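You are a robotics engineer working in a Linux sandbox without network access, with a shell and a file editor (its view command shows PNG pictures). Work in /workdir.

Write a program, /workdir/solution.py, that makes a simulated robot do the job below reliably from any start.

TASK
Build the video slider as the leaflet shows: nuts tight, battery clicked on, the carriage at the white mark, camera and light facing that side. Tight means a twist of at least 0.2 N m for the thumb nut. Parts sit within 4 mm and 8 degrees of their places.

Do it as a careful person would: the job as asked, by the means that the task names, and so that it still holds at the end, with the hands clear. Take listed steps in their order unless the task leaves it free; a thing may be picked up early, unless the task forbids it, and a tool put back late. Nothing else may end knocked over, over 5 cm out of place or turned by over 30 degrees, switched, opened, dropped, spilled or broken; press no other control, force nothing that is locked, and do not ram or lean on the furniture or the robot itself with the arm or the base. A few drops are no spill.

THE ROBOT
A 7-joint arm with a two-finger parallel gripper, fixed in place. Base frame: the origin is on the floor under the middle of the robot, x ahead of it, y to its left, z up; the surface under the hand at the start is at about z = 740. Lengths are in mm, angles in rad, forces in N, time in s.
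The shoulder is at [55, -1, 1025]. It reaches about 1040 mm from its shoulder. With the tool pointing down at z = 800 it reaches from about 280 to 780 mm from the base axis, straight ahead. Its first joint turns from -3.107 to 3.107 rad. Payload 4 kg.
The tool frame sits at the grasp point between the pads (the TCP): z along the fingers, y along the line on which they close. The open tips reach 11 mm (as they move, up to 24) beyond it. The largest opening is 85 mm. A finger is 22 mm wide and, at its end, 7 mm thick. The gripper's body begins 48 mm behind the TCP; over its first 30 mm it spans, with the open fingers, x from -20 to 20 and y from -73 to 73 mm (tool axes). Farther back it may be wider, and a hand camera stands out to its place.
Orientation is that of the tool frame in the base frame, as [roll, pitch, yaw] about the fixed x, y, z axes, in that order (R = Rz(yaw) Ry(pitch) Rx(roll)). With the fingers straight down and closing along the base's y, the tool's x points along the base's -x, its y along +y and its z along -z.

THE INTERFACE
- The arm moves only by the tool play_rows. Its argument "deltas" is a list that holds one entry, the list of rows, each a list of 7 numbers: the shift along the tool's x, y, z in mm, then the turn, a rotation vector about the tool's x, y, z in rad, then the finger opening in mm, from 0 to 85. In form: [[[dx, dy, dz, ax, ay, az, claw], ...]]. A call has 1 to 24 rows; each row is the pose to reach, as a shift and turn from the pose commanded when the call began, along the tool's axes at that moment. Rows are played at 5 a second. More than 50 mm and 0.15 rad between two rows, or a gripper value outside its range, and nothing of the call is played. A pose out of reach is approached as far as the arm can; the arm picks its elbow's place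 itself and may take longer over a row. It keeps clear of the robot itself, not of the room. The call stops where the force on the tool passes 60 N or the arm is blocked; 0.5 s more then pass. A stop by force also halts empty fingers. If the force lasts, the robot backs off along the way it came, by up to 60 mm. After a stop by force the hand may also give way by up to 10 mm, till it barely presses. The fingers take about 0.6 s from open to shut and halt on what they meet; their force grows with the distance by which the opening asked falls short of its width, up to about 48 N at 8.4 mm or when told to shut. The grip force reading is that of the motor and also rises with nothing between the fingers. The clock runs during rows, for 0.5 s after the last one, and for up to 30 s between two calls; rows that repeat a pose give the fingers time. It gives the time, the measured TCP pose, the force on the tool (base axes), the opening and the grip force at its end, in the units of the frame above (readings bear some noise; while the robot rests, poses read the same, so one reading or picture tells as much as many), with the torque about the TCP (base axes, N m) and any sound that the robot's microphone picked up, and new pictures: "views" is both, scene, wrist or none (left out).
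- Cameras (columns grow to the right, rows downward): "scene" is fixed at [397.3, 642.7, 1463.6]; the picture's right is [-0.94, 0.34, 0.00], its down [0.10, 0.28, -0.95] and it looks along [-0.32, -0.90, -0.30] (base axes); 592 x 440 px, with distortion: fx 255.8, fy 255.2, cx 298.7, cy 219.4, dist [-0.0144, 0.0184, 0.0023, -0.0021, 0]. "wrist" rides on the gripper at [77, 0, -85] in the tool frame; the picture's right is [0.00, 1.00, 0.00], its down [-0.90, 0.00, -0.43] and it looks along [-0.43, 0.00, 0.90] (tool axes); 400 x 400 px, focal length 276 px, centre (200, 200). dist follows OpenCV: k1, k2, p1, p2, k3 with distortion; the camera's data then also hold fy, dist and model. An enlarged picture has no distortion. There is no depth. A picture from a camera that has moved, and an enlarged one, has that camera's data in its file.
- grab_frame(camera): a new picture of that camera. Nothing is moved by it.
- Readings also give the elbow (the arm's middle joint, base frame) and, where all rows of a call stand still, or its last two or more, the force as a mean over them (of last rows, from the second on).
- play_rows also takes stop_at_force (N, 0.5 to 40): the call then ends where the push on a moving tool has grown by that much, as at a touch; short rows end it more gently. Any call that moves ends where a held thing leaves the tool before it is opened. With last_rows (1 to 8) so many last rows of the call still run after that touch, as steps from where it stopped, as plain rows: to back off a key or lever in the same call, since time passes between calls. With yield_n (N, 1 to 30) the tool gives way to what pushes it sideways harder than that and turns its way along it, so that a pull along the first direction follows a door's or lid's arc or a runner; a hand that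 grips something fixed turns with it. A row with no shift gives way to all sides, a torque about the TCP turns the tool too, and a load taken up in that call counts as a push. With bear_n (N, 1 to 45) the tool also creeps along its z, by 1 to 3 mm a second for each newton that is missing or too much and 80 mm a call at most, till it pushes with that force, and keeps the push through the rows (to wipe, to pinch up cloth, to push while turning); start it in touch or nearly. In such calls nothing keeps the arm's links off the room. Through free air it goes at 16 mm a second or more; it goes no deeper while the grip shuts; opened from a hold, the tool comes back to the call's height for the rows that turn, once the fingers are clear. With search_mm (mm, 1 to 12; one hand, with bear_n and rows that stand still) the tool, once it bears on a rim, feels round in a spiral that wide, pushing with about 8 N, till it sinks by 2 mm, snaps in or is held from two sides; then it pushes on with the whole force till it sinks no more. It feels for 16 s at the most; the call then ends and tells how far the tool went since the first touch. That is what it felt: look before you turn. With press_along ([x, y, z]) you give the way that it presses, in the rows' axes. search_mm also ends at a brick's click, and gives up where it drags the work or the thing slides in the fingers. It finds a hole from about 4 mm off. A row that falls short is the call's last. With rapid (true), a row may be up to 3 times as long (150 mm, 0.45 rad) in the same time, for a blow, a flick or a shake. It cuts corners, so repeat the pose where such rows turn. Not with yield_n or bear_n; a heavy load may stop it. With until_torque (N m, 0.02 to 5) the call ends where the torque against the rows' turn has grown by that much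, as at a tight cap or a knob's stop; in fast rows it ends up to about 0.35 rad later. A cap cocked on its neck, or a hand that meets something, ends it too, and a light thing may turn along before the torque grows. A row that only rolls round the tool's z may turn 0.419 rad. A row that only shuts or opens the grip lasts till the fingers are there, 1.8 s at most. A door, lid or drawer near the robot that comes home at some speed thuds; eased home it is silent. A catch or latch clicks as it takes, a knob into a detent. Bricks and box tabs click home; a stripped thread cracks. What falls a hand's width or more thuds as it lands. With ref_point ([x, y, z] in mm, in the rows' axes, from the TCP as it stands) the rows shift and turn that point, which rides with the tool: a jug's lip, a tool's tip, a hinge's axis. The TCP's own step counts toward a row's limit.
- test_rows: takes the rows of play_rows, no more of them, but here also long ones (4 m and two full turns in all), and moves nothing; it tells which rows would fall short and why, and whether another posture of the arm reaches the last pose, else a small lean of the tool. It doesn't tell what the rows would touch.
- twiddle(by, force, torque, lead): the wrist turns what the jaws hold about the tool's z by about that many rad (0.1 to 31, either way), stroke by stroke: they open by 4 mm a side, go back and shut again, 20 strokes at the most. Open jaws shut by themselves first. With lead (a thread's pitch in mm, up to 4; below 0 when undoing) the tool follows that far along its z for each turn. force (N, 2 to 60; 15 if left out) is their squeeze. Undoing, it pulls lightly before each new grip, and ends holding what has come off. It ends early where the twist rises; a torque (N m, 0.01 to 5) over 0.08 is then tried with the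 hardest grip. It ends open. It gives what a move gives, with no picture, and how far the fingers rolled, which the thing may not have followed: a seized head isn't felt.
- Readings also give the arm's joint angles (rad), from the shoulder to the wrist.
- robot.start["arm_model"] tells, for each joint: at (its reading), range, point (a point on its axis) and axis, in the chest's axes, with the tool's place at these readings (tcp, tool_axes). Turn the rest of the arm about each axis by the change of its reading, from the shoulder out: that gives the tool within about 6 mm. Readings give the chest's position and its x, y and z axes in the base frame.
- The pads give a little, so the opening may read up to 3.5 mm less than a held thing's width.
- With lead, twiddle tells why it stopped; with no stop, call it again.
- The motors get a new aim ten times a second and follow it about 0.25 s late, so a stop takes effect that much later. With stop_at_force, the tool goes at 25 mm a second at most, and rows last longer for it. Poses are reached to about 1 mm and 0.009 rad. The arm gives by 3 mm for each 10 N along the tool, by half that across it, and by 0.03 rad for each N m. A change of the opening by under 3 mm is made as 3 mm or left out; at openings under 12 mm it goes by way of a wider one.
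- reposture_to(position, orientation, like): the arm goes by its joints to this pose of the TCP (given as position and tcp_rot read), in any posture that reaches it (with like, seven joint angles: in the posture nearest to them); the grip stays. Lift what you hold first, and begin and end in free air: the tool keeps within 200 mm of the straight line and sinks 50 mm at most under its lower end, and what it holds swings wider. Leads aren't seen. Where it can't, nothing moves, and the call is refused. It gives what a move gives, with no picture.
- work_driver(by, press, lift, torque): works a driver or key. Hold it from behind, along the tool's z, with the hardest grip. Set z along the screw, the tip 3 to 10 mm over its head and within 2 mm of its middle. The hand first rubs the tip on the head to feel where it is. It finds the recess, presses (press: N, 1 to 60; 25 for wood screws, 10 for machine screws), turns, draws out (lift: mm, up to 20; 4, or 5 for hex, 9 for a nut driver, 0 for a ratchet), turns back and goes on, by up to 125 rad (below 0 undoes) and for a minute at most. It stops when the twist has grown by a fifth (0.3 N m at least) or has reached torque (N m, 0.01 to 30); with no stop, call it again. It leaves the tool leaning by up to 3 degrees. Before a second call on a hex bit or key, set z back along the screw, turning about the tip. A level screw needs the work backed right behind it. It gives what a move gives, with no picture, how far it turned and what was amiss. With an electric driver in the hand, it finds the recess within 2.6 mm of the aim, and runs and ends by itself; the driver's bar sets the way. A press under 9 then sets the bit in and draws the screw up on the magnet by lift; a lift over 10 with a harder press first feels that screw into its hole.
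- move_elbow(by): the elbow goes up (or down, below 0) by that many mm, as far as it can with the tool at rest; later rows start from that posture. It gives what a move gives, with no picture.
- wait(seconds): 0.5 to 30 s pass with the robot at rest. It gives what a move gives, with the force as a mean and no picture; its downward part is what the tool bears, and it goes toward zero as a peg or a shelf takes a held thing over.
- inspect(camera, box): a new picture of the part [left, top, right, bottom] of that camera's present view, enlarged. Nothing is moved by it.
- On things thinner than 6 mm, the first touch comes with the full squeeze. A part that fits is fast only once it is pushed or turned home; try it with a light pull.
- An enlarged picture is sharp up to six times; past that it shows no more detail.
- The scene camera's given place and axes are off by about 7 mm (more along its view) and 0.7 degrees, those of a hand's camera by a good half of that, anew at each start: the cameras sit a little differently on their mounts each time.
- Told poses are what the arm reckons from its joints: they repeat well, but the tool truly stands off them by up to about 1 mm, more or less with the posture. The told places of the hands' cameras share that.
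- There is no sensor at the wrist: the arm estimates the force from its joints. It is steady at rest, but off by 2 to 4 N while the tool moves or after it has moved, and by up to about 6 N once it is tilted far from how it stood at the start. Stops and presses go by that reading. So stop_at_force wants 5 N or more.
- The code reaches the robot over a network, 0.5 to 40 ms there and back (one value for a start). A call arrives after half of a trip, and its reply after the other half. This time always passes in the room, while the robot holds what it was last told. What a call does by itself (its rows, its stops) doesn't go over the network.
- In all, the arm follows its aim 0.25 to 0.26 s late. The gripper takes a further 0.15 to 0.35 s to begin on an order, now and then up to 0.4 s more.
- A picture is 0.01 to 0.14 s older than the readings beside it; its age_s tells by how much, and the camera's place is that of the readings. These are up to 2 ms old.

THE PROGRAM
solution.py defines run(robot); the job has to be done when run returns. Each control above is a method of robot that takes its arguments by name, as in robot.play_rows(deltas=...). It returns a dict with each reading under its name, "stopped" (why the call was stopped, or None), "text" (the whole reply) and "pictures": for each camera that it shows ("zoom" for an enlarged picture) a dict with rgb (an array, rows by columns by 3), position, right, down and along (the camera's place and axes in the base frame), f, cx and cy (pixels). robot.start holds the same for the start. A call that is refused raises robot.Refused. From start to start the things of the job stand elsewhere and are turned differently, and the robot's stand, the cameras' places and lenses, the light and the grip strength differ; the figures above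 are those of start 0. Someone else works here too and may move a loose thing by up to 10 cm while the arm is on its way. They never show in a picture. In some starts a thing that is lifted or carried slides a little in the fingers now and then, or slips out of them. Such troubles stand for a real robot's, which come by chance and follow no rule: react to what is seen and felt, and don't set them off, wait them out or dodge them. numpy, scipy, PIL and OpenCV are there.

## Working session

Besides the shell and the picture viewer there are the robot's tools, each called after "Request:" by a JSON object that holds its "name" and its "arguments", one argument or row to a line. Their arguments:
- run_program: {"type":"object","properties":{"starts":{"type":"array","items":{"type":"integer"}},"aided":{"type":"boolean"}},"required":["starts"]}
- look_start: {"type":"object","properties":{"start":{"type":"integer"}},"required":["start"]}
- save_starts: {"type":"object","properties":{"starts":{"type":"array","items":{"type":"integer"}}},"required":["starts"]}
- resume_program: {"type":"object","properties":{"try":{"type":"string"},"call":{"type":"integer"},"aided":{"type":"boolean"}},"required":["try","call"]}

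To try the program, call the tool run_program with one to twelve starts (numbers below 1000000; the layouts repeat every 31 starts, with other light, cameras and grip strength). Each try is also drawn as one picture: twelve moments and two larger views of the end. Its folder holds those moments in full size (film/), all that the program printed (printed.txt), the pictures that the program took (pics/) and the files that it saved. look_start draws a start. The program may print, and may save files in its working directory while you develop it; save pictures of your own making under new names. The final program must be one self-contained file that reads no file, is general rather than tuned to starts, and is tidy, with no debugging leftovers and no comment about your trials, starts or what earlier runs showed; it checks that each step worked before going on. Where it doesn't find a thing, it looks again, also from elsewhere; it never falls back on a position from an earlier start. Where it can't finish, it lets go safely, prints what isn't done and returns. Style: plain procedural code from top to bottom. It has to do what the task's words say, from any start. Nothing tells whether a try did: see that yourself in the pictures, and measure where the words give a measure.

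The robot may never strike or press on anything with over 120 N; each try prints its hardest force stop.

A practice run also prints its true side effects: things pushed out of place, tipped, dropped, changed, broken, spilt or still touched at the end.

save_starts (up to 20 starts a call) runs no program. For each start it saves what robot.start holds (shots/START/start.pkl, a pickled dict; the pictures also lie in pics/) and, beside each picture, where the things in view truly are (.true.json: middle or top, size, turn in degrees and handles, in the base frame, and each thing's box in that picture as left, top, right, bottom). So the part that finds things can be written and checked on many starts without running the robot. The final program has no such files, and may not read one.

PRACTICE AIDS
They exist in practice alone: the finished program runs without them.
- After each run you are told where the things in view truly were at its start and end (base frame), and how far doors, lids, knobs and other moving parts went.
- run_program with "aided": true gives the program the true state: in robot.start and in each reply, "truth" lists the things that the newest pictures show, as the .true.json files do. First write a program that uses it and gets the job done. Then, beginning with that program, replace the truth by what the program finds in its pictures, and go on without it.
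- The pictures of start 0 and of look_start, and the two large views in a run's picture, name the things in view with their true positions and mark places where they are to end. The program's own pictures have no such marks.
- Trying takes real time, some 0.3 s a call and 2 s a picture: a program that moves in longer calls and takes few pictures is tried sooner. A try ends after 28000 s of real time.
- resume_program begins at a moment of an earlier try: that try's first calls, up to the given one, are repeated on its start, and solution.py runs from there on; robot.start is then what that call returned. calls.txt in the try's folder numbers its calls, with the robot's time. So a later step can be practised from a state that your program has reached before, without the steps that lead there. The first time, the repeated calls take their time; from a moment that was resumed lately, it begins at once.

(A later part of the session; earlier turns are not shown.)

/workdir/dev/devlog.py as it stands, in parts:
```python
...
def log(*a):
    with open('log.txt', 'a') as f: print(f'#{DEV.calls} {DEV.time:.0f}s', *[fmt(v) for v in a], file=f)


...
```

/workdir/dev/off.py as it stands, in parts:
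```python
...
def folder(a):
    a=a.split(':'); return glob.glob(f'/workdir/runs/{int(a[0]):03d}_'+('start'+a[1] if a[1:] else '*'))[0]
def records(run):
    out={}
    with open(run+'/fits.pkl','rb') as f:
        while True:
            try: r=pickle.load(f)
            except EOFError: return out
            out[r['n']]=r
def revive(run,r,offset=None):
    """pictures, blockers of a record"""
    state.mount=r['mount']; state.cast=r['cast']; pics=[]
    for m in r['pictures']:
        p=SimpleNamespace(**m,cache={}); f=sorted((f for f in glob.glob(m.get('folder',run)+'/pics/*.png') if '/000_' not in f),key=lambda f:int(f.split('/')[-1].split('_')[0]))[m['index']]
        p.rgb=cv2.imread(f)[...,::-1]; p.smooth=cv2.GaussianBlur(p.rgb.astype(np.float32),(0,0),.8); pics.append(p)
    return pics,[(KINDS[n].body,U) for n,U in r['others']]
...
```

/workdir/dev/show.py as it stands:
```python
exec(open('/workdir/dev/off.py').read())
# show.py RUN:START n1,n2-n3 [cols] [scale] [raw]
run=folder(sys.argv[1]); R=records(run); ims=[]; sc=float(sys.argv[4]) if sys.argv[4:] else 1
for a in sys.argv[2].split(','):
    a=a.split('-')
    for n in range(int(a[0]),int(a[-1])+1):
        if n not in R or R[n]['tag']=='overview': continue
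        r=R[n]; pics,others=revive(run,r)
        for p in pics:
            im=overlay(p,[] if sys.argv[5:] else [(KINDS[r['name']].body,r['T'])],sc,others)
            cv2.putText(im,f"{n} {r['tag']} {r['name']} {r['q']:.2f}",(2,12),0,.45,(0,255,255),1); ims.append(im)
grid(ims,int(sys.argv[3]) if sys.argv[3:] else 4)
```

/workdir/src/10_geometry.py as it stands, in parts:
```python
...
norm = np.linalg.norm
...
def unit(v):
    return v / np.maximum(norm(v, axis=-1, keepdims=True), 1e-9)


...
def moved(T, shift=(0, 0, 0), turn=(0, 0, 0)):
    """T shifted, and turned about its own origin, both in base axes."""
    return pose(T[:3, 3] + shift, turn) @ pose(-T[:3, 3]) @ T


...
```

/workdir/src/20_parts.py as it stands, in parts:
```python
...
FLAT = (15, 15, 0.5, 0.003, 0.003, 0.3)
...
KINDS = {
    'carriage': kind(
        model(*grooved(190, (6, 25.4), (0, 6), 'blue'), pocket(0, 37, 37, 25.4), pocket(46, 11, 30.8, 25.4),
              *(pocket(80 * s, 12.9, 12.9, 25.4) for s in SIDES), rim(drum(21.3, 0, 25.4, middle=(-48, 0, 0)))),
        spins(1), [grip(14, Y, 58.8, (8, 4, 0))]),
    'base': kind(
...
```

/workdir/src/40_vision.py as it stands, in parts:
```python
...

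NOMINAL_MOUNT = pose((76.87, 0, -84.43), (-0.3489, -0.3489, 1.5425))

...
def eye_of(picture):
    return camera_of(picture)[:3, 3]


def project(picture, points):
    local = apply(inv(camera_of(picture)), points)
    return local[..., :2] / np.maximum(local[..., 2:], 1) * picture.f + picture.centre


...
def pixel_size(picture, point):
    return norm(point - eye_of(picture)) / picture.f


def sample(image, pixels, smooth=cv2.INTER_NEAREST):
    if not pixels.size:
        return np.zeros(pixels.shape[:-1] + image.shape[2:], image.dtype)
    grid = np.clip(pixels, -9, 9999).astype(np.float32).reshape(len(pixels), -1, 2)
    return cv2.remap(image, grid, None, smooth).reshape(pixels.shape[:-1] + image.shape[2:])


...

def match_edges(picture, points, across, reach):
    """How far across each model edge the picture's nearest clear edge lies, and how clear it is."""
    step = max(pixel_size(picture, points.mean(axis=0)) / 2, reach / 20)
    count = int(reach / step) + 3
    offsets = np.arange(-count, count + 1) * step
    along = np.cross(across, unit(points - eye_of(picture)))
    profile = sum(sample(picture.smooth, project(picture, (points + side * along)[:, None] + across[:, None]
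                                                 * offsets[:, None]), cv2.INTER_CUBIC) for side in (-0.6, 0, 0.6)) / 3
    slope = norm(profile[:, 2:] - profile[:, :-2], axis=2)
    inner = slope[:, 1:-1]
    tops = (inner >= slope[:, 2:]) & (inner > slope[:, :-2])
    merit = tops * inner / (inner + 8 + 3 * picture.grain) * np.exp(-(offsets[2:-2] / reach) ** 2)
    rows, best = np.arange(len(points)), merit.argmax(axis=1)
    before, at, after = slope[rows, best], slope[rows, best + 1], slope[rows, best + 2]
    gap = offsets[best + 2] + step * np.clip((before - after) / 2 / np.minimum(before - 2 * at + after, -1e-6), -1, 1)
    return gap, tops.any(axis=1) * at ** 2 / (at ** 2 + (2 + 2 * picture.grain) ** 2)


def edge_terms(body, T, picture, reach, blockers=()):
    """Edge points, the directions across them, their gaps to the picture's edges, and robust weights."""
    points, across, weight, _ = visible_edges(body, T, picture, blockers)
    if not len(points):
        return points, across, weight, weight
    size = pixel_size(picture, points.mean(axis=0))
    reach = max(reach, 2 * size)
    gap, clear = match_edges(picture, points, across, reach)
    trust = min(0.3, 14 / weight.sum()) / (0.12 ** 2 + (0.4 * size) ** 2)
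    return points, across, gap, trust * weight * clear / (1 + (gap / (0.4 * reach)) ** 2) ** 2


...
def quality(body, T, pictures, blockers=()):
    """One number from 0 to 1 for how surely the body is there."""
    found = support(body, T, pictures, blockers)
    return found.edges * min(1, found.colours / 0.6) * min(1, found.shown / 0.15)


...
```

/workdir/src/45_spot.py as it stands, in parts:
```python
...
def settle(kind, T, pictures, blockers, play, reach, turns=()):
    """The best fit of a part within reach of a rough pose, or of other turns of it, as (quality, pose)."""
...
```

```bash
cd /workdir
cat > dev/lg.sh <<'E'
#!/bin/bash
# lg.sh RUN START FROM TO [grep]
awk -v a=$3 -v b=$4 '{n=substr($1,2)+0} n>=a && n<=b' /workdir/runs/$(printf %03d $1)_start$2/log.txt | grep -E "${5:-.}" | cut -d' ' -f1,3- | cut -c1-${W:-190}
E
chmod +x dev/lg.sh; dev/lg.sh 16 1 170 200; echo; dev/lg.sh 16 1 499 560; echo;  dev/lg.sh 16 1 666 692; dev/lg.sh 16 1 753 768; echo; dev/lg.sh 16 2 640 671; echo; dev/lg.sh 16 3 610 643; echo; dev/lg.sh 16 7 195 245
```

```text
#170 fit27 seated rod q 0.81 [437.4 402.1 772.2] [-0.58 0.34 -0.65] [-0 -1 -1] [0.43 0.05 0.23]
#170 ===== front rod real 322 cpu 67
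#181 fit28 examine rod q 0.75 [304.3 271.1 748.9] (0.75 0.69) [2.25 3.07 -10.12]
#181 plan rod cost 0.36 width 15 spare 15 tcp [-0 0 18.47] tilt 0.00 0.00 roll 1.52 1.51 stretch 369 592
#184 fit29 refit rod q 0.26 [304.3 271.1 748.9] 0.26 [0 0.01 -0] [2.26 3.08 -10.12]
#184 TROUBLE the rod is no longer where it was
#192 fit30 examine rod q 0.70 [303.8 270.7 747.5] (0.70 0.68) [1.78 2.68 -11.54]
#192 plan rod cost 0.66 width 15 spare 15 tcp [0 0 -19.97] tilt 0.00 0.00 roll 1.52 1.51 stretch 368 593
#195 fit31 refit rod q 0.15 [303.8 270.7 747.5] 0.26 [-0 0.01 0] [1.78 2.69 -11.54]
#195 TROUBLE the rod is no longer where it was

#499 fit93 seated post q 0.99 [505.6 357.7 783.4] [0.62 -0.11 -0.42] [-2 -10 13] [-0.23 1.38 -0.6]
#499 ===== right post real 1528 cpu 96
#560 spotted post ((0.43 [243 349 746]) (0.41 [766 -92 740]) (0.40 [581 28 746]) (0.39 [-215 783 745]))

#666 fit119 seated microphone q 0.92 [505.7 357.8 837.1] [0.86 -0.19 -0.78] [2 -0 -6] [-0.22 0.77 -0.98]
#666 ===== battery real 1779 cpu 109
#671 fit120 examine battery q 1.00 [504.4 189.6 740] (1.00) 
#671 plan battery cost 0.00 width 26 spare 15 tcp [-0 0 27.52] tilt 0.00 0.00 roll 1.65 1.54 stretch 486 597
#675 fit121 refit battery q 0.98 [504.8 189.7 740.1] 1.00 [0.12 0.38 0.13] 
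#677 grip battery opening 25.90 width 26
#678 fit122 hold 0.95 [-0.2 0.24 -0.35] [0 -6 0] | loose 0.95 [0.2 0.51 -1] [2 6 -1] true 
#681 fit123 hold 0.27 [0 -0.01 0.07] [-0 1 0] | loose 0.90 [1.29 -0.19 1.1] [0 59 -1] true 
#681 fit124 host camera q 0.95 [451.7 416.4 815.6] 0.59 [0.67 0.13 0.02] [0.22 0.83 -0.62]
#682 above [0.18 -0.59 5.5] [1 -1 -2] F (-0.60 0.90 -0.30) op 25.90 
#683 landed [0.3 0.8 4.7] [-2 -8 4] F (-1.10 -1.50 8.10) op 25.90 
#685 above [0.03 0 5.3] [-2 1 5] F (-0.40 1.10 -1.60) op 25.90 
#686 landed [0.38 0.36 4.7] [-2 -4 5] F (-2.20 -1.40 8.20) op 25.90 
#688 above [-0.02 0.31 5.4] [-2 1 5] F (0.00 -0.40 -0.90) op 25.90 
#689 landed [0.03 0.77 4.8] [-1 -6 -5] F (0.50 -1.00 7.10) op 25.90 
#691 above [-0.42 0.04 5.8] [-0 1 -4] F (0.00 0.70 -1.40) op 25.90 
#692 landed [-0.42 0.35 3.41] [1 6 -3] F (-1.00 0.40 6.90) op 25.90 
#763 fit125 examine battery q 0.72 [330 356.4 747.2] (0.72) 
#763 plan battery cost 0.06 width 26 spare 15 tcp [-0 0 27.52] tilt 0.09 0.00 roll 0.68 -1.61 stretch 429 597
#766 fit126 refit battery q 0.27 [330.9 356.5 747.2] 1.00 [-0.01 -0.93 -0.08] 
#766 TROUBLE the battery is no longer where it was

#641 grip battery opening 25.90 width 26
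#642 fit118 hold 0.97 [0.19 -0.18 0.02] [-0 -3 0] | loose 0.99 [-0.22 -0.28 0.82] [-1 -34 1] true 
#646 fit119 hold 0.99 [0.11 0.03 -0.15] [-0 -5 0] | loose 0.99 [-0.11 0.05 0.32] [-1 -29 -0] true 
#646 fit120 host camera q 0.94 [470.5 -451 815.7] 0.59 [0.42 -0.45 0.01] [0.9 0.32 -0.5]
#647 above [0.25 0.87 5.35] [3 1 2] F (-0.70 -0.20 0.80) op 25.90 
#648 landed [-0.16 -0.31 0.55] [1 -1 2] F (-0.60 1.90 5.00) op 25.90 
#649 pushed [-0.23 -0.37 0.45] [1 -1 2] F (-0.90 2.20 6.60) op 25.90 
#655 fit121 seated battery q 0.92 [470.5 -451.2 860.6] [0.1 0.39 0.43] [3 2 3] 
#658 press 1.00 (-3.40 1.70 2.70) 0.22
#659 press 2.50 (-3.60 2.10 4.00) 0.22
#660 press 4.00 (-4.00 2.40 5.40) 0.22
#661 press 5.50 (-4.50 3.00 8.30) 0.12
#662 press 7.00 (-3.80 3.10 9.00) 0.12
#663 press 8.50 (-4.90 3.60 11.80) 0.02
#664 press 10.00 (-4.90 3.80 13.20) 0.02
#665 press 11.50 (-5.60 3.50 15.70) -0.08
#666 press 13.00 (-5.60 4.50 17.20) -0.08
#667 press 14.50 (-6.60 4.50 19.90) -0.18
#668 press 16.00 (-6.40 5.30 21.40) -0.18
#669 press 17.50 (-6.80 5.10 22.60) -0.18
#670 SOUND {'heard': 'snap'}
#670 press 19.00 (-7.30 5.50 24.40) -0.98
#671 TROUBLE the battery does not click

#611 grip battery opening 26.00 width 26
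#612 fit122 hold 0.94 [0.09 -0.33 -0.22] [-1 -5 -0] | loose 0.97 [-0.06 -0.62 0.15] [-2 -27 1] true 
#617 fit123 hold 0.99 [0.07 -0.21 -0.03] [-0 -1 -0] | loose 0.92 [1.29 -0.1 -2.26] [-1 66 2] true 
#617 fit124 host camera q 0.95 [450.7 -388.6 815.7] 0.60 [-0.48 0.3 -0] [0.25 0.84 -0.55]
#618 above [-0.08 0.51 4.95] [-3 -2 -5] F (-0.30 -0.20 2.20) op 26.00 
#619 landed [-0.03 0.5 0.45] [-4 7 4] F (-0.60 0.80 3.40) op 26.00 
#620 pushed [0.09 0.76 0.35] [-2 5 4] F (-1.10 1.40 6.70) op 26.00 
#626 fit125 seated battery q 0.98 [450.7 -389.7 860] [0.49 0.38 -0.12] [6 -4 4] 
#630 press 1.00 (-1.00 0.10 5.30) 0.77
#631 press 2.50 (-1.30 0.80 7.70) 0.77
#632 press 4.00 (-2.00 1.50 10.70) 0.67
#633 press 5.50 (-2.20 1.90 12.40) 0.67
#634 press 7.00 (-2.70 2.60 15.40) 0.47
#635 press 8.50 (-2.50 2.20 16.60) 0.37
#636 press 10.00 (-3.00 2.90 19.70) 0.37
#637 press 11.50 (-3.10 2.80 21.20) 0.27
#638 press 13.00 (-3.40 3.20 22.60) 0.27
#639 press 14.50 (-4.00 3.80 25.80) 0.17
#640 press 16.00 (-4.80 3.60 27.40) 0.17
#641 press 17.50 (-4.70 4.50 30.50) 0.17
#642 press 19.00 (-5.30 4.20 32.00) 0.37
#643 TROUBLE the battery does not click

#197 fit33 seated rod q 0.83 [496.8 -460.8 771.8] [-0.02 -0.12 -0.57] [0 0 1] [-0.23 0.16 -0.25]
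#197 ===== right clamp real 367 cpu 78
#201 fit34 examine clamp q 0.95 [607.8 -185.9 739.7] (0.95) [-0.16 0.13 -0.58]
#201 plan clamp cost 0.30 width 58.80 spare 15 tcp [-0 0 22.46] tilt 0.00 0.00 roll -2.18 -1.31 stretch 580 681
#205 fit35 refit clamp q 0.95 [607 -186.8 739.8] 1.00 [-1.23 -0.27 0.09] [-0.99 -0.82 -0.5]
#207 grip clamp opening 59.30 width 58.80
#208 fit36 hold 0.94 [0.13 0.01 0.04] [1 1 -1] | loose 0.95 [0.31 0.07 -0.17] [2 5 -2] true [-0.6 -0.5 -0.3]
#212 fit37 hold 0.96 [-0.01 0.05 -0.02] [0 -0 -0] | loose 0.96 [0 0.09 -0.04] [0 -0 -1] true [-1.5 0 0]
#212 fit38 host base q 0.66 [507.7 -472.7 739.7] 0.35 [-0.96 0.09 -0.03] [-1.36 1.41 -0.06]
#213 above [0.08 0.12 29.34] [-1 0 0] F (-0.60 -3.30 -1.60) op 59.30 
#214 landed [-0.27 -0.1 22.74] [-1 0 0] F (-0.20 -1.90 -0.10) op 59.30 
#215 pushed [-0.22 -0.02 -1.26] [-3 0 0] F (-0.20 -3.00 1.60) op 59.30 
#221 fit39 seated clamp q 0.91 [396.5 -586.8 772.7] [-0.17 0.12 -1.03] [-1 0 5] [-0.5 -0.8 -0.53]
#221 ===== left clamp real 410 cpu 79
#225 fit40 examine clamp q 0.95 [582.7 -238.4 739.2] (0.95) [-0.34 -0.37 -1.09]
#225 plan clamp cost 0.35 width 58.80 spare 15 tcp [-0 0 22.46] tilt 0.00 0.00 roll 1.34 1.37 stretch 576 670
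#229 fit41 refit clamp q 0.95 [582.8 -237.8 739.3] 1.00 [-0.55 -0.21 0.18] [-0.17 0.2 -0.91]
#231 grip clamp opening 59.30 width 58.80
#232 fit42 hold 0.95 [0.1 0.04 -0.12] [0 -1 0] | loose 0.91 [0.86 -0.01 -1.03] [1 12 -1] true [-0.1 0.1 -1]
#235 fit43 hold 0.91 [0 0.06 -0.04] [1 0 -1] | loose 0.95 [0.45 0.12 -0.56] [1 10 -2] true [0.1 0 -1.1]
#235 fit44 host base q 0.36 [506.9 -472.4 739.7] 0.34 [-0.51 0.5 -0] [-2.17 1.7 -0.05]
#236 above [-0.63 0.09 28.62] [0 -3 -0] F (0.60 -2.90 -2.10) op 59.30 
#237 landed [-0.85 1.01 26.22] [4 7 -1] F (0.20 -1.20 3.10) op 59.30 
#239 above [-0.5 0.3 28.92] [2 5 -1] F (-0.60 -3.50 -2.90) op 59.30 
#240 landed [-0.55 0.21 26.32] [4 7 -1] F (-0.80 -1.10 1.60) op 59.30 
#242 above [-0.17 -0.1 29.02] [2 5 -1] F (-0.10 -2.50 -2.10) op 59.30 
#243 landed [0.36 0.43 26.21] [4 -3 -3] F (-1.60 -2.00 3.60) op 59.30 
#245 above [0.35 0.48 29.81] [2 -3 -1] F (0.60 -2.90 -2.40) op 59.30 
```

```bash
cd /workdir && dev/lg.sh 16 7 0 400 "base q" ; dev/lg.sh 16 1 560 585 "examine|spotted"; grep "survey post\|survey stand\|survey filter" runs/016_start1/log.txt; python3 dev/show.py 16:7 38,44,56 6 0.8; cp tmp/a.png tmp/b.png; python3 dev/show.py 16:1 28,122,123 6 0.8; python3 -c "
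import cv2,numpy as np
a=np.vstack([cv2.imread('tmp/b.png'),cv2.imread('tmp/a.png')]); cv2.imwrite('tmp/a.png',a)"
```

```text
#86 fit9 examine base q 0.79 [509.1 -473.9 739.8] (0.79) [0 0.18 0.08]
#101 fit14 host base q 0.89 [509.3 -473.7 739.8] 0.23 [0.48 -0.13 -0.01] [0.18 0.36 0.08]
#124 fit20 host base q 0.92 [509.3 -475 739.8] 0.23 [0.57 -1.9 -0.03] [0.23 -0.89 0.07]
#151 fit26 host base q 0.52 [510.1 -474.9 739.8] 0.22 [0.18 0.84 0] [0.98 -0.77 0.03]
#184 fit32 host base q 0.97 [509.5 -473.4 739.7] 0.21 [-0.43 1.02 -0.03] [0.47 0.69 -0.03]
#212 fit38 host base q 0.66 [507.7 -472.7 739.7] 0.35 [-0.96 0.09 -0.03] [-1.36 1.41 -0.06]
#235 fit44 host base q 0.36 [506.9 -472.4 739.7] 0.34 [-0.51 0.5 -0] [-2.17 1.7 -0.05]
#323 fit49 host base q 0.44 [506.5 -472.1 739.7] 0.34 [-0.24 0.21 -0.01] [-2.5 2 -0.04]
#560 spotted post ((0.43 [243 349 746]) (0.41 [766 -92 740]) (0.40 [581 28 746]) (0.39 [-215 783 745]))
#564 fit94 examine post q 0.24 [232.5 341.1 739.6] (0.24 0.24) [-273.91 -14.82 -44.44]
#569 fit95 examine post q 0.11 [765.5 -92.8 739.2] (0.11 0.11) [183.67 -119.11 -5.78]
#573 fit96 examine post q 0.95 [581.9 28.2 744.4] (0.94 0.95) [-0.04 1.19 -0.64]
#85 98s survey stand ((0.92 [540 35 741]))
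#85 98s survey post ((0.75 [543 82 745]) (0.66 [542 84 740]) (0.46 [580 28 744]))
#85 98s survey post ((0.46 [580 28 744]) (0.42 [580 28 741]) (0.34 [537 -22 740]))
#85 98s survey post ((0.46 [580 28 741]) (0.45 [580 28 744]) (0.38 [956 106 744]))
#85 98s survey filter ((0.90 [533 -7 745]))
```

View /workdir/tmp/a.png

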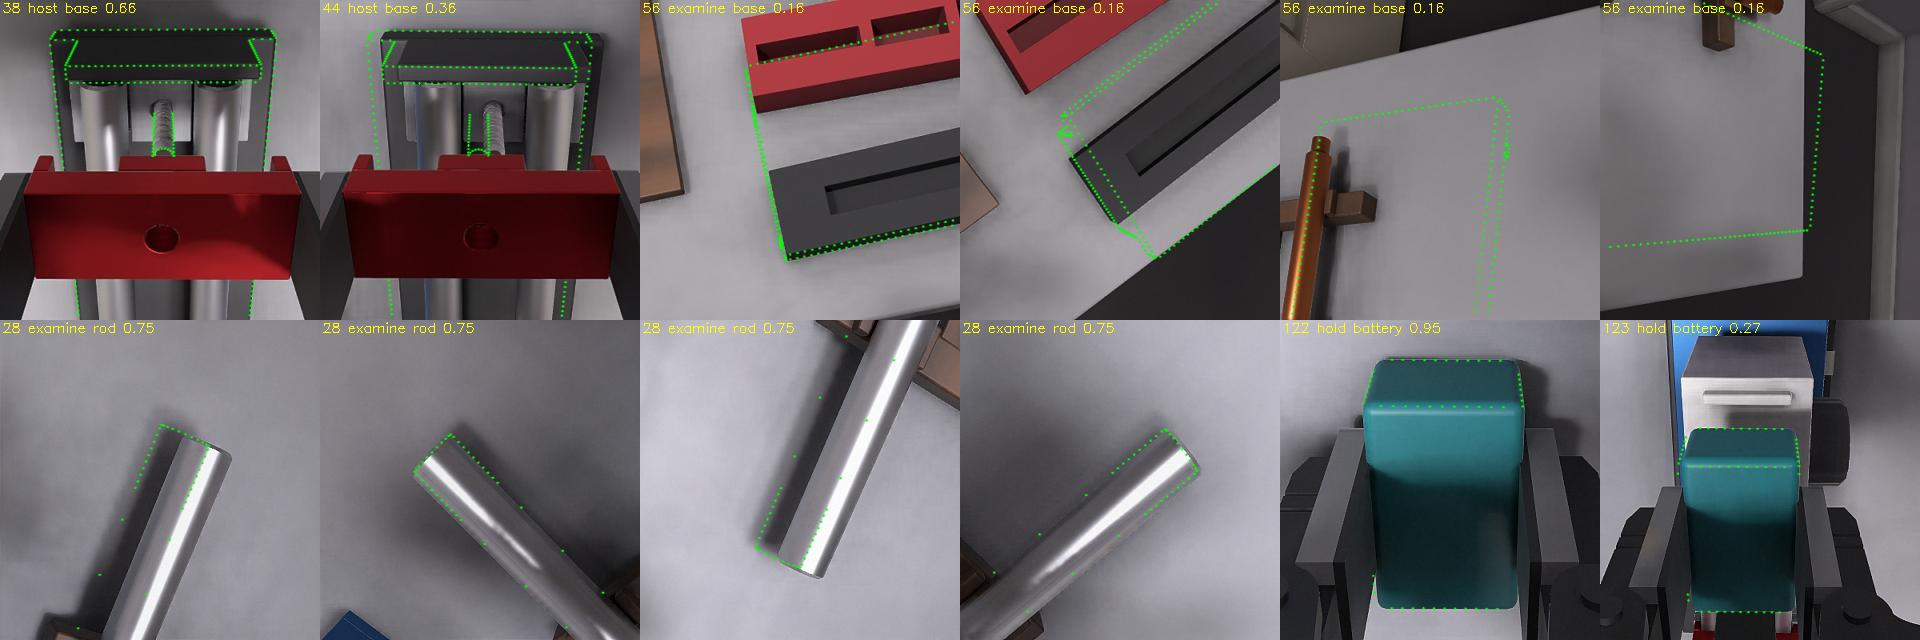

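```bash
cd /workdir
for s in 1 2 3 7; do echo "-- $s"; grep -E "hold|grip " runs/016_start$s/log.txt | awk '/grip/{n=$4; k=0; next} {k++; if(k>1 && ($5<0.8)) print n,$0}' | cut -c1-170; done; echo; grep -E "hold|grip " runs/016_start1/log.txt | awk '/grip/{n=$4; k=0; next} {k++; if(k>1) print n,$5,$(NF-2),$(NF-1),$NF}' | tr '\n' ';'; echo; grep -h "twi" runs/016_start[123]/log.txt | cut -d' ' -f2- | cut -c1-130 | sed 's/the twist at the wrist//'
```

```text
-- 1
post #490 1320s fit91 hold 0.77 [0.03 0.08 0.03] [-1 -3 0] | loose 0.99 [1.24 0.16 -0.53] [0 -21 0] true [0.1 -0.3 0.5]
battery #681 1626s fit123 hold 0.27 [0 -0.01 0.07] [-0 1 0] | loose 0.90 [1.29 -0.19 1.1] [0 59 -1] true 
-- 2
camera #567 1342s fit101 hold 0.42 [0.02 -0.05 -0.05] [0 1 -0] | loose 0.42 [0.02 -0.07 -0.04] [1 1 0] true [0.1 0.8 0]
-- 3
camera #544 1444s fit105 hold 0.42 [0.03 -0.04 -0.03] [-0 -1 -0] | loose 0.41 [0.11 -0.07 -0.1] [-1 -3 -1] true [0.2 1.2 -0.6]
-- 7

saddle 0.96 [0.1 -0.2 0.2];saddle 0.95 [-0.6 -0.5 0.5];rod 0.94 [0.2 0.1 -2.8];rod 0.81 [-0.3 -0.3 -3.8];clamp 0.91 [1.7 -0.2 -0.1];clamp 0.87 [0.1 -0.3 0.2];nut 0.91 1 0] true;nut 0.97 4 0] true;carriage 0.98 [0.2 -0.3 0.5];level 0.91 [-0.6 -0.9 -0];riser 0.96 [0.9 0.1 -0.2];drive 0.97 [1 -0 -0.6];post 0.77 [0.1 -0.3 0.5];post 1.00 [0.2 -0 -0.9];camera 0.82 [-0.1 0.1 0.5];light 0.89 7 -3] true;microphone 0.83 [-0.7 0.4 0.2];battery 0.27 59 -1] true;
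673s twiddle 16.00 None [1.12 -0.76 25.29]
733s twiddle 13.79 None [0.82 -0.06 23.59]
787s twiddle 8.90  rose to the torque asked for [1.02 -0.46 23.09]
818s twists 0.07 (0.00 0.27 0.11 0.12 0.40 0.53)
944s twiddle 16.00 None [0.29 0.13 24.7]
1006s twiddle 13.96 None [0.79 -0.27 22.8]
1067s twiddle 7.59  rose to the torque asked for [0.09 0.03 21]
1098s twists 0.08 (0.00 0.33 0.26 0.28 0.45 0.42)
583s twiddle 16.00 None [0.42 -0.47 25.42]
644s twiddle 13.79 None [0.12 -1.07 24.12]
698s twiddle 8.20  rose to the torque asked for [1.12 -0.47 23.52]
729s twists -0.02 (0.00 0.18 0.23 0.33 0.33 0.37 0.56)
850s twiddle 16.00 None [0.09 0.47 25.81]
910s twiddle 13.79 None [-0.11 -0.03 24.41]
972s twiddle 8.29  rose to the torque asked for [0.19 0.47 23.21]
998s twists -0.08 (0.00 -0.02 0.41 0.36)
723s twiddle 16.00 None [0.35 -0.12 27.55]
783s twiddle 13.96 None [-0.25 -0.02 25.25]
837s twiddle 8.31  rose to the torque asked for [0.05 0.28 23.85]
866s twists -0.03 (0.00 0.02 0.30 0.22 0.58)
995s twiddle 16.00 None [-0.67 -0.57 25.5]
1056s twiddle 13.96 None [-0.37 -0.07 22.7]
1110s twiddle 8.90  rose to the torque asked for [0.13 0.23 22.2]
1139s twists -0.01 (0.00 0.31 0.39 0.40)
```

```bash
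cd /workdir && dev/lg.sh 16 1 135 215 "rod|hold" | cut -c1-150; python3 - <<'E'
def sub(path, a, b):
    s=open(path).read(); assert a in s, (path,a); open(path,'w').write(s.replace(a,b,1))
s=open('src/40_vision.py').read()
a=s.index("def match_edges("); b=s.index("def edge_terms(")
s=s[:a]+'''def match_edges(picture, points, across, reach):
    """How far across each model edge the picture's nearest sharp edge lies, and how clear it is. Shadows are soft."""
    size = pixel_size(picture, points.mean(axis=0))
    step = max(size / 2, reach / 20)
    count, wide = int(reach / step) + 1, max(int(round(5 * size / step)), 4)
    offsets = np.arange(-count - wide, count + wide + 1) * step
    along = np.cross(across, unit(points - eye_of(picture)))
    profile = sum(sample(picture.smooth, project(picture, (points + side * along)[:, None] + across[:, None]
                                                 * offsets[:, None]), cv2.INTER_CUBIC) for side in (-0.6, 0, 0.6)) / 3
    change = (profile[:, 2:] - profile[:, :-2])[:, wide - 2:2 - wide]
    slope = norm(change, axis=2)
    inner = slope[:, 1:-1]
    ramp = ((profile[:, 2 * wide:] - profile[:, :-2 * wide]) * unit(change[:, 1:-1])).sum(axis=2) / wide
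    tops = (inner >= slope[:, 2:]) * (inner > slope[:, :-2]) * np.clip(SH0 - SH1 * ramp / (inner + 1e-6), 0, 1)
    merit = tops * inner / (inner + 8 + 3 * picture.grain) * np.exp(-(offsets[wide:-wide] / reach) ** 2)
    rows, best = np.arange(len(points)), merit.argmax(axis=1)
    before, at, after = slope[rows, best], slope[rows, best + 1], slope[rows, best + 2]
    gap = offsets[best + wide] + step * np.clip((before - after) / 2 / np.minimum(before - 2 * at + after, -1e-6), -1, 1)
    return gap, tops[rows, best] * at ** 2 / (at ** 2 + (2 + 2 * picture.grain) ** 2)


'''+s[b:]
s=s.replace("NOMINAL_MOUNT = pose","SH0, SH1 = 4, 5\nNOMINAL_MOUNT = pose",1)
open('src/40_vision.py','w').write(s)
E
cat > dev/t4.py <<'E'
exec(open('/workdir/dev/off.py').read())
import collections
res=collections.defaultdict(list)
for st in (1,2,3,7):
    run=folder(f'16:{st}'); R=records(run)
    for n,r in R.items():
        if r['tag'] not in ('examine','seated'): continue
        pics,others=revive(run,r); k=KINDS[r['name']]; row=[]
        for SH0,SH1 in ((1,0),(4,5),(3.25,5),(2.75,5)):
            if r['name']=='rod' and r['tag']=='examine':
                out=[settle(k,moved(r['before'],Z*(S[2,3]-r['before'][2,3])),pics,others,FLAT,14) for S in k.stances]
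                row.append(' '.join(f'{q:.2f}@{T[2,3]:.0f}' for q,T in out))
            else: row.append(quality(k.body,r['T'],pics,others))
        if isinstance(row[0],str): print(st,n,' | '.join(row))
        else: res[r['name'],r['tag'],r['q']>0.55].append(row)
for k,v in sorted(res.items()): print(k,len(v),np.min(v,0) if k[2] else np.max(v,0),np.mean(v,0))
E
OMP_NUM_THREADS=1 python3 dev/t4.py
```

```text
#146 fit22 examine rod q 0.90 [267.9 234.8 759.4] (0.59 0.90) [-0.07 0.82 0.42]
#146 plan rod cost 0.00 width 15 spare 15 tcp [-0 0 18.47] tilt 0.00 0.00 roll 1.52 -1.63 stretch 320 556
#149 fit23 refit rod q 0.66 [267.9 234.8 759.4] 0.26 [0 0.01 -0] [-0.06 0.83 0.42]
#151 grip rod opening 14.90 width 15
#152 fit24 hold 0.70 [0 0.04 0.02] [-0 -0 -1] | loose 0.94 [0.22 0.16 3.23] [-0 34 -5] true [0.2 -0.5 0.5]
#156 fit25 hold 0.94 [-0 -0.1 -0.01] [-0 0 -1] | loose 0.94 [-0.11 -0.21 0.55] [-0 -4 -2] true [0.2 0.1 -2.8]
#170 fit27 seated rod q 0.81 [437.4 402.1 772.2] [-0.58 0.34 -0.65] [-0 -1 -1] [0.43 0.05 0.23]
#170 ===== front rod real 322 cpu 67
#181 fit28 examine rod q 0.75 [304.3 271.1 748.9] (0.75 0.69) [2.25 3.07 -10.12]
#181 plan rod cost 0.36 width 15 spare 15 tcp [-0 0 18.47] tilt 0.00 0.00 roll 1.52 1.51 stretch 369 592
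#184 fit29 refit rod q 0.26 [304.3 271.1 748.9] 0.26 [0 0.01 -0] [2.26 3.08 -10.12]
#184 TROUBLE the rod is no longer where it was
#192 fit30 examine rod q 0.70 [303.8 270.7 747.5] (0.70 0.68) [1.78 2.68 -11.54]
#192 plan rod cost 0.66 width 15 spare 15 tcp [0 0 -19.97] tilt 0.00 0.00 roll 1.52 1.51 stretch 368 593
#195 fit31 refit rod q 0.15 [303.8 270.7 747.5] 0.26 [-0 0.01 0] [1.78 2.69 -11.54]
#195 TROUBLE the rod is no longer where it was
#204 fit32 examine rod q 0.70 [303.9 271.1 748.3] (0.70) [1.94 3.06 -10.74]
#204 plan rod cost 0.42 width 15 spare 15 tcp [0 0 -18.47] tilt 0.00 0.00 roll -1.63 1.51 stretch 368 592
#207 fit33 refit rod q 0.37 [303.9 271.1 748.3] 0.26 [-0 -0.01 -0] [1.94 3.06 -10.74]
#209 grip rod opening 14.30 width 15
#210 fit34 hold 0.76 [-0 0.06 0] [0 -0 1] | loose 0.93 [-0.47 -0.13 -6.67] [-0 73 0] true [0.8 0.6 -10.8]
#214 fit35 hold 0.81 [-0 -0.03 -0.01] [-0 -1 -0] | loose 0.87 [-0.02 -0.02 -0.31] [-0 -14 -1] true [-0.3 -0.3 -3.8]
1 22 0.59@748 0.90@759 | 0.62@749 0.89@759 | 0.60@749 0.89@759 | 0.58@749 0.88@759
1 28 0.75@749 0.69@759 | 0.60@750 0.66@759 | 0.53@750 0.64@759 | 0.52@749 0.60@759
1 30 0.70@747 0.68@761 | 0.58@747 0.65@761 | 0.57@748 0.64@761 | 0.50@748 0.57@759
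1 32 0.61@748 0.63@760 | 0.54@749 0.61@760 | 0.53@749 0.63@759 | 0.47@749 0.71@761
2 24 0.87@747 0.54@758 | 0.84@747 0.51@758 | 0.82@747 0.49@759 | 0.81@747 0.50@759
2 30 0.61@748 0.74@759 | 0.51@749 0.73@759 | 0.57@750 0.73@759 | 0.46@748 0.74@759
3 24 0.72@748 0.60@759 | 0.67@748 0.58@759 | 0.64@748 0.53@759 | 0.59@748 0.49@759
3 26 0.78@748 0.62@759 | 0.69@748 0.59@759 | 0.69@748 0.51@760 | 0.69@748 0.47@760
3 32 0.68@750 0.83@760 | 0.58@750 0.81@760 | 0.54@749 0.81@760 | 0.49@750 0.80@760
3 34 0.62@747 0.85@759 | 0.54@747 0.84@759 | 0.49@747 0.83@759 | 0.42@747 0.80@759
7 22 0.64@747 0.83@758 | 0.60@747 0.82@758 | 0.58@747 0.81@758 | 0.54@747 0.79@758
7 28 0.56@748 0.73@759 | 0.54@747 0.77@759 | 0.54@747 0.80@759 | 0.48@747 0.82@759
('base', 'examine', np.False_) 8 [0.36 0.31 0.3  0.28] [0.19 0.17 0.15 0.15]
('base', 'examine', np.True_) 6 [0.77 0.76 0.76 0.75] [0.8  0.79 0.79 0.78]
('battery', 'examine', np.True_) 12 [0.7  0.68 0.64 0.61] [0.88 0.88 0.87 0.85]
('battery', 'seated', np.True_) 6 [0.92 0.9  0.9  0.88] [0.97 0.96 0.96 0.94]
('camera', 'examine', np.False_) 9 [0.42 0.42 0.41 0.41] [0.23 0.21 0.2  0.19]
('camera', 'examine', np.True_) 3 [0.87 0.85 0.83 0.83] [0.87 0.85 0.84 0.84]
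('camera', 'seated', np.True_) 3 [0.93 0.9  0.88 0.88] [0.95 0.93 0.92 0.92]
('carriage', 'examine', np.True_) 3 [0.93 0.93 0.93 0.92] [0.94 0.94 0.93 0.93]
('carriage', 'seated', np.True_) 3 [0.93 0.92 0.91 0.91] [0.94 0.93 0.92 0.92]
('clamp', 'examine', np.True_) 12 [0.9  0.86 0.83 0.82] [0.95 0.95 0.94 0.93]
('clamp', 'seated', np.True_) 7 [0.86 0.86 0.86 0.86] [0.91 0.91 0.91 0.9 ]
('drive', 'examine', np.True_) 3 [0.99 0.99 0.98 0.95] [0.99 0.99 0.98 0.96]
('drive', 'seated', np.True_) 3 [0.98 0.97 0.97 0.97] [0.98 0.98 0.98 0.98]
('level', 'examine', np.True_) 3 [0.92 0.92 0.92 0.91] [0.97 0.97 0.97 0.96]
('level', 'seated', np.True_) 3 [0.87 0.87 0.87 0.87] [0.96 0.96 0.96 0.96]
('light', 'examine', np.True_) 3 [0.95 0.95 0.94 0.94] [0.96 0.96 0.96 0.95]
('light', 'seated', np.True_) 3 [0.96 0.96 0.96 0.95] [0.96 0.96 0.96 0.96]
('microphone', 'examine', np.True_) 3 [0.87 0.86 0.85 0.84] [0.9  0.89 0.89 0.88]
('microphone', 'seated', np.True_) 3 [0.91 0.91 0.9  0.87] [0.92 0.91 0.9  0.88]
('nut', 'examine', np.True_) 6 [0.86 0.84 0.82 0.8 ] [0.88 0.87 0.86 0.84]
('nut', 'seated', np.True_) 12 [0.89 0.89 0.88 0.88] [0.92 0.92 0.92 0.91]
('post', 'examine', np.False_) 2 [0.24 0.21 0.19 0.19] [0.18 0.16 0.15 0.15]
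('post', 'examine', np.True_) 6 [0.92 0.92 0.91 0.9 ] [0.95 0.94 0.94 0.93]
('post', 'seated', np.True_) 6 [0.97 0.97 0.97 0.95] [0.98 0.98 0.98 0.97]
('riser', 'examine', np.True_) 3 [0.94 0.94 0.94 0.93] [0.97 0.97 0.97 0.96]
('riser', 'seated', np.True_) 3 [0.96 0.96 0.95 0.91] [0.97 0.97 0.97 0.94]
('rod', 'seated', np.True_) 8 [0.7  0.57 0.57 0.57] [0.83 0.8  0.79 0.78]
('saddle', 'examine', np.True_) 8 [0.82 0.81 0.8  0.8 ] [0.89 0.88 0.88 0.87]
('saddle', 'seated', np.True_) 8 [0.9  0.88 0.87 0.86] [0.93 0.92 0.91 0.91]
```

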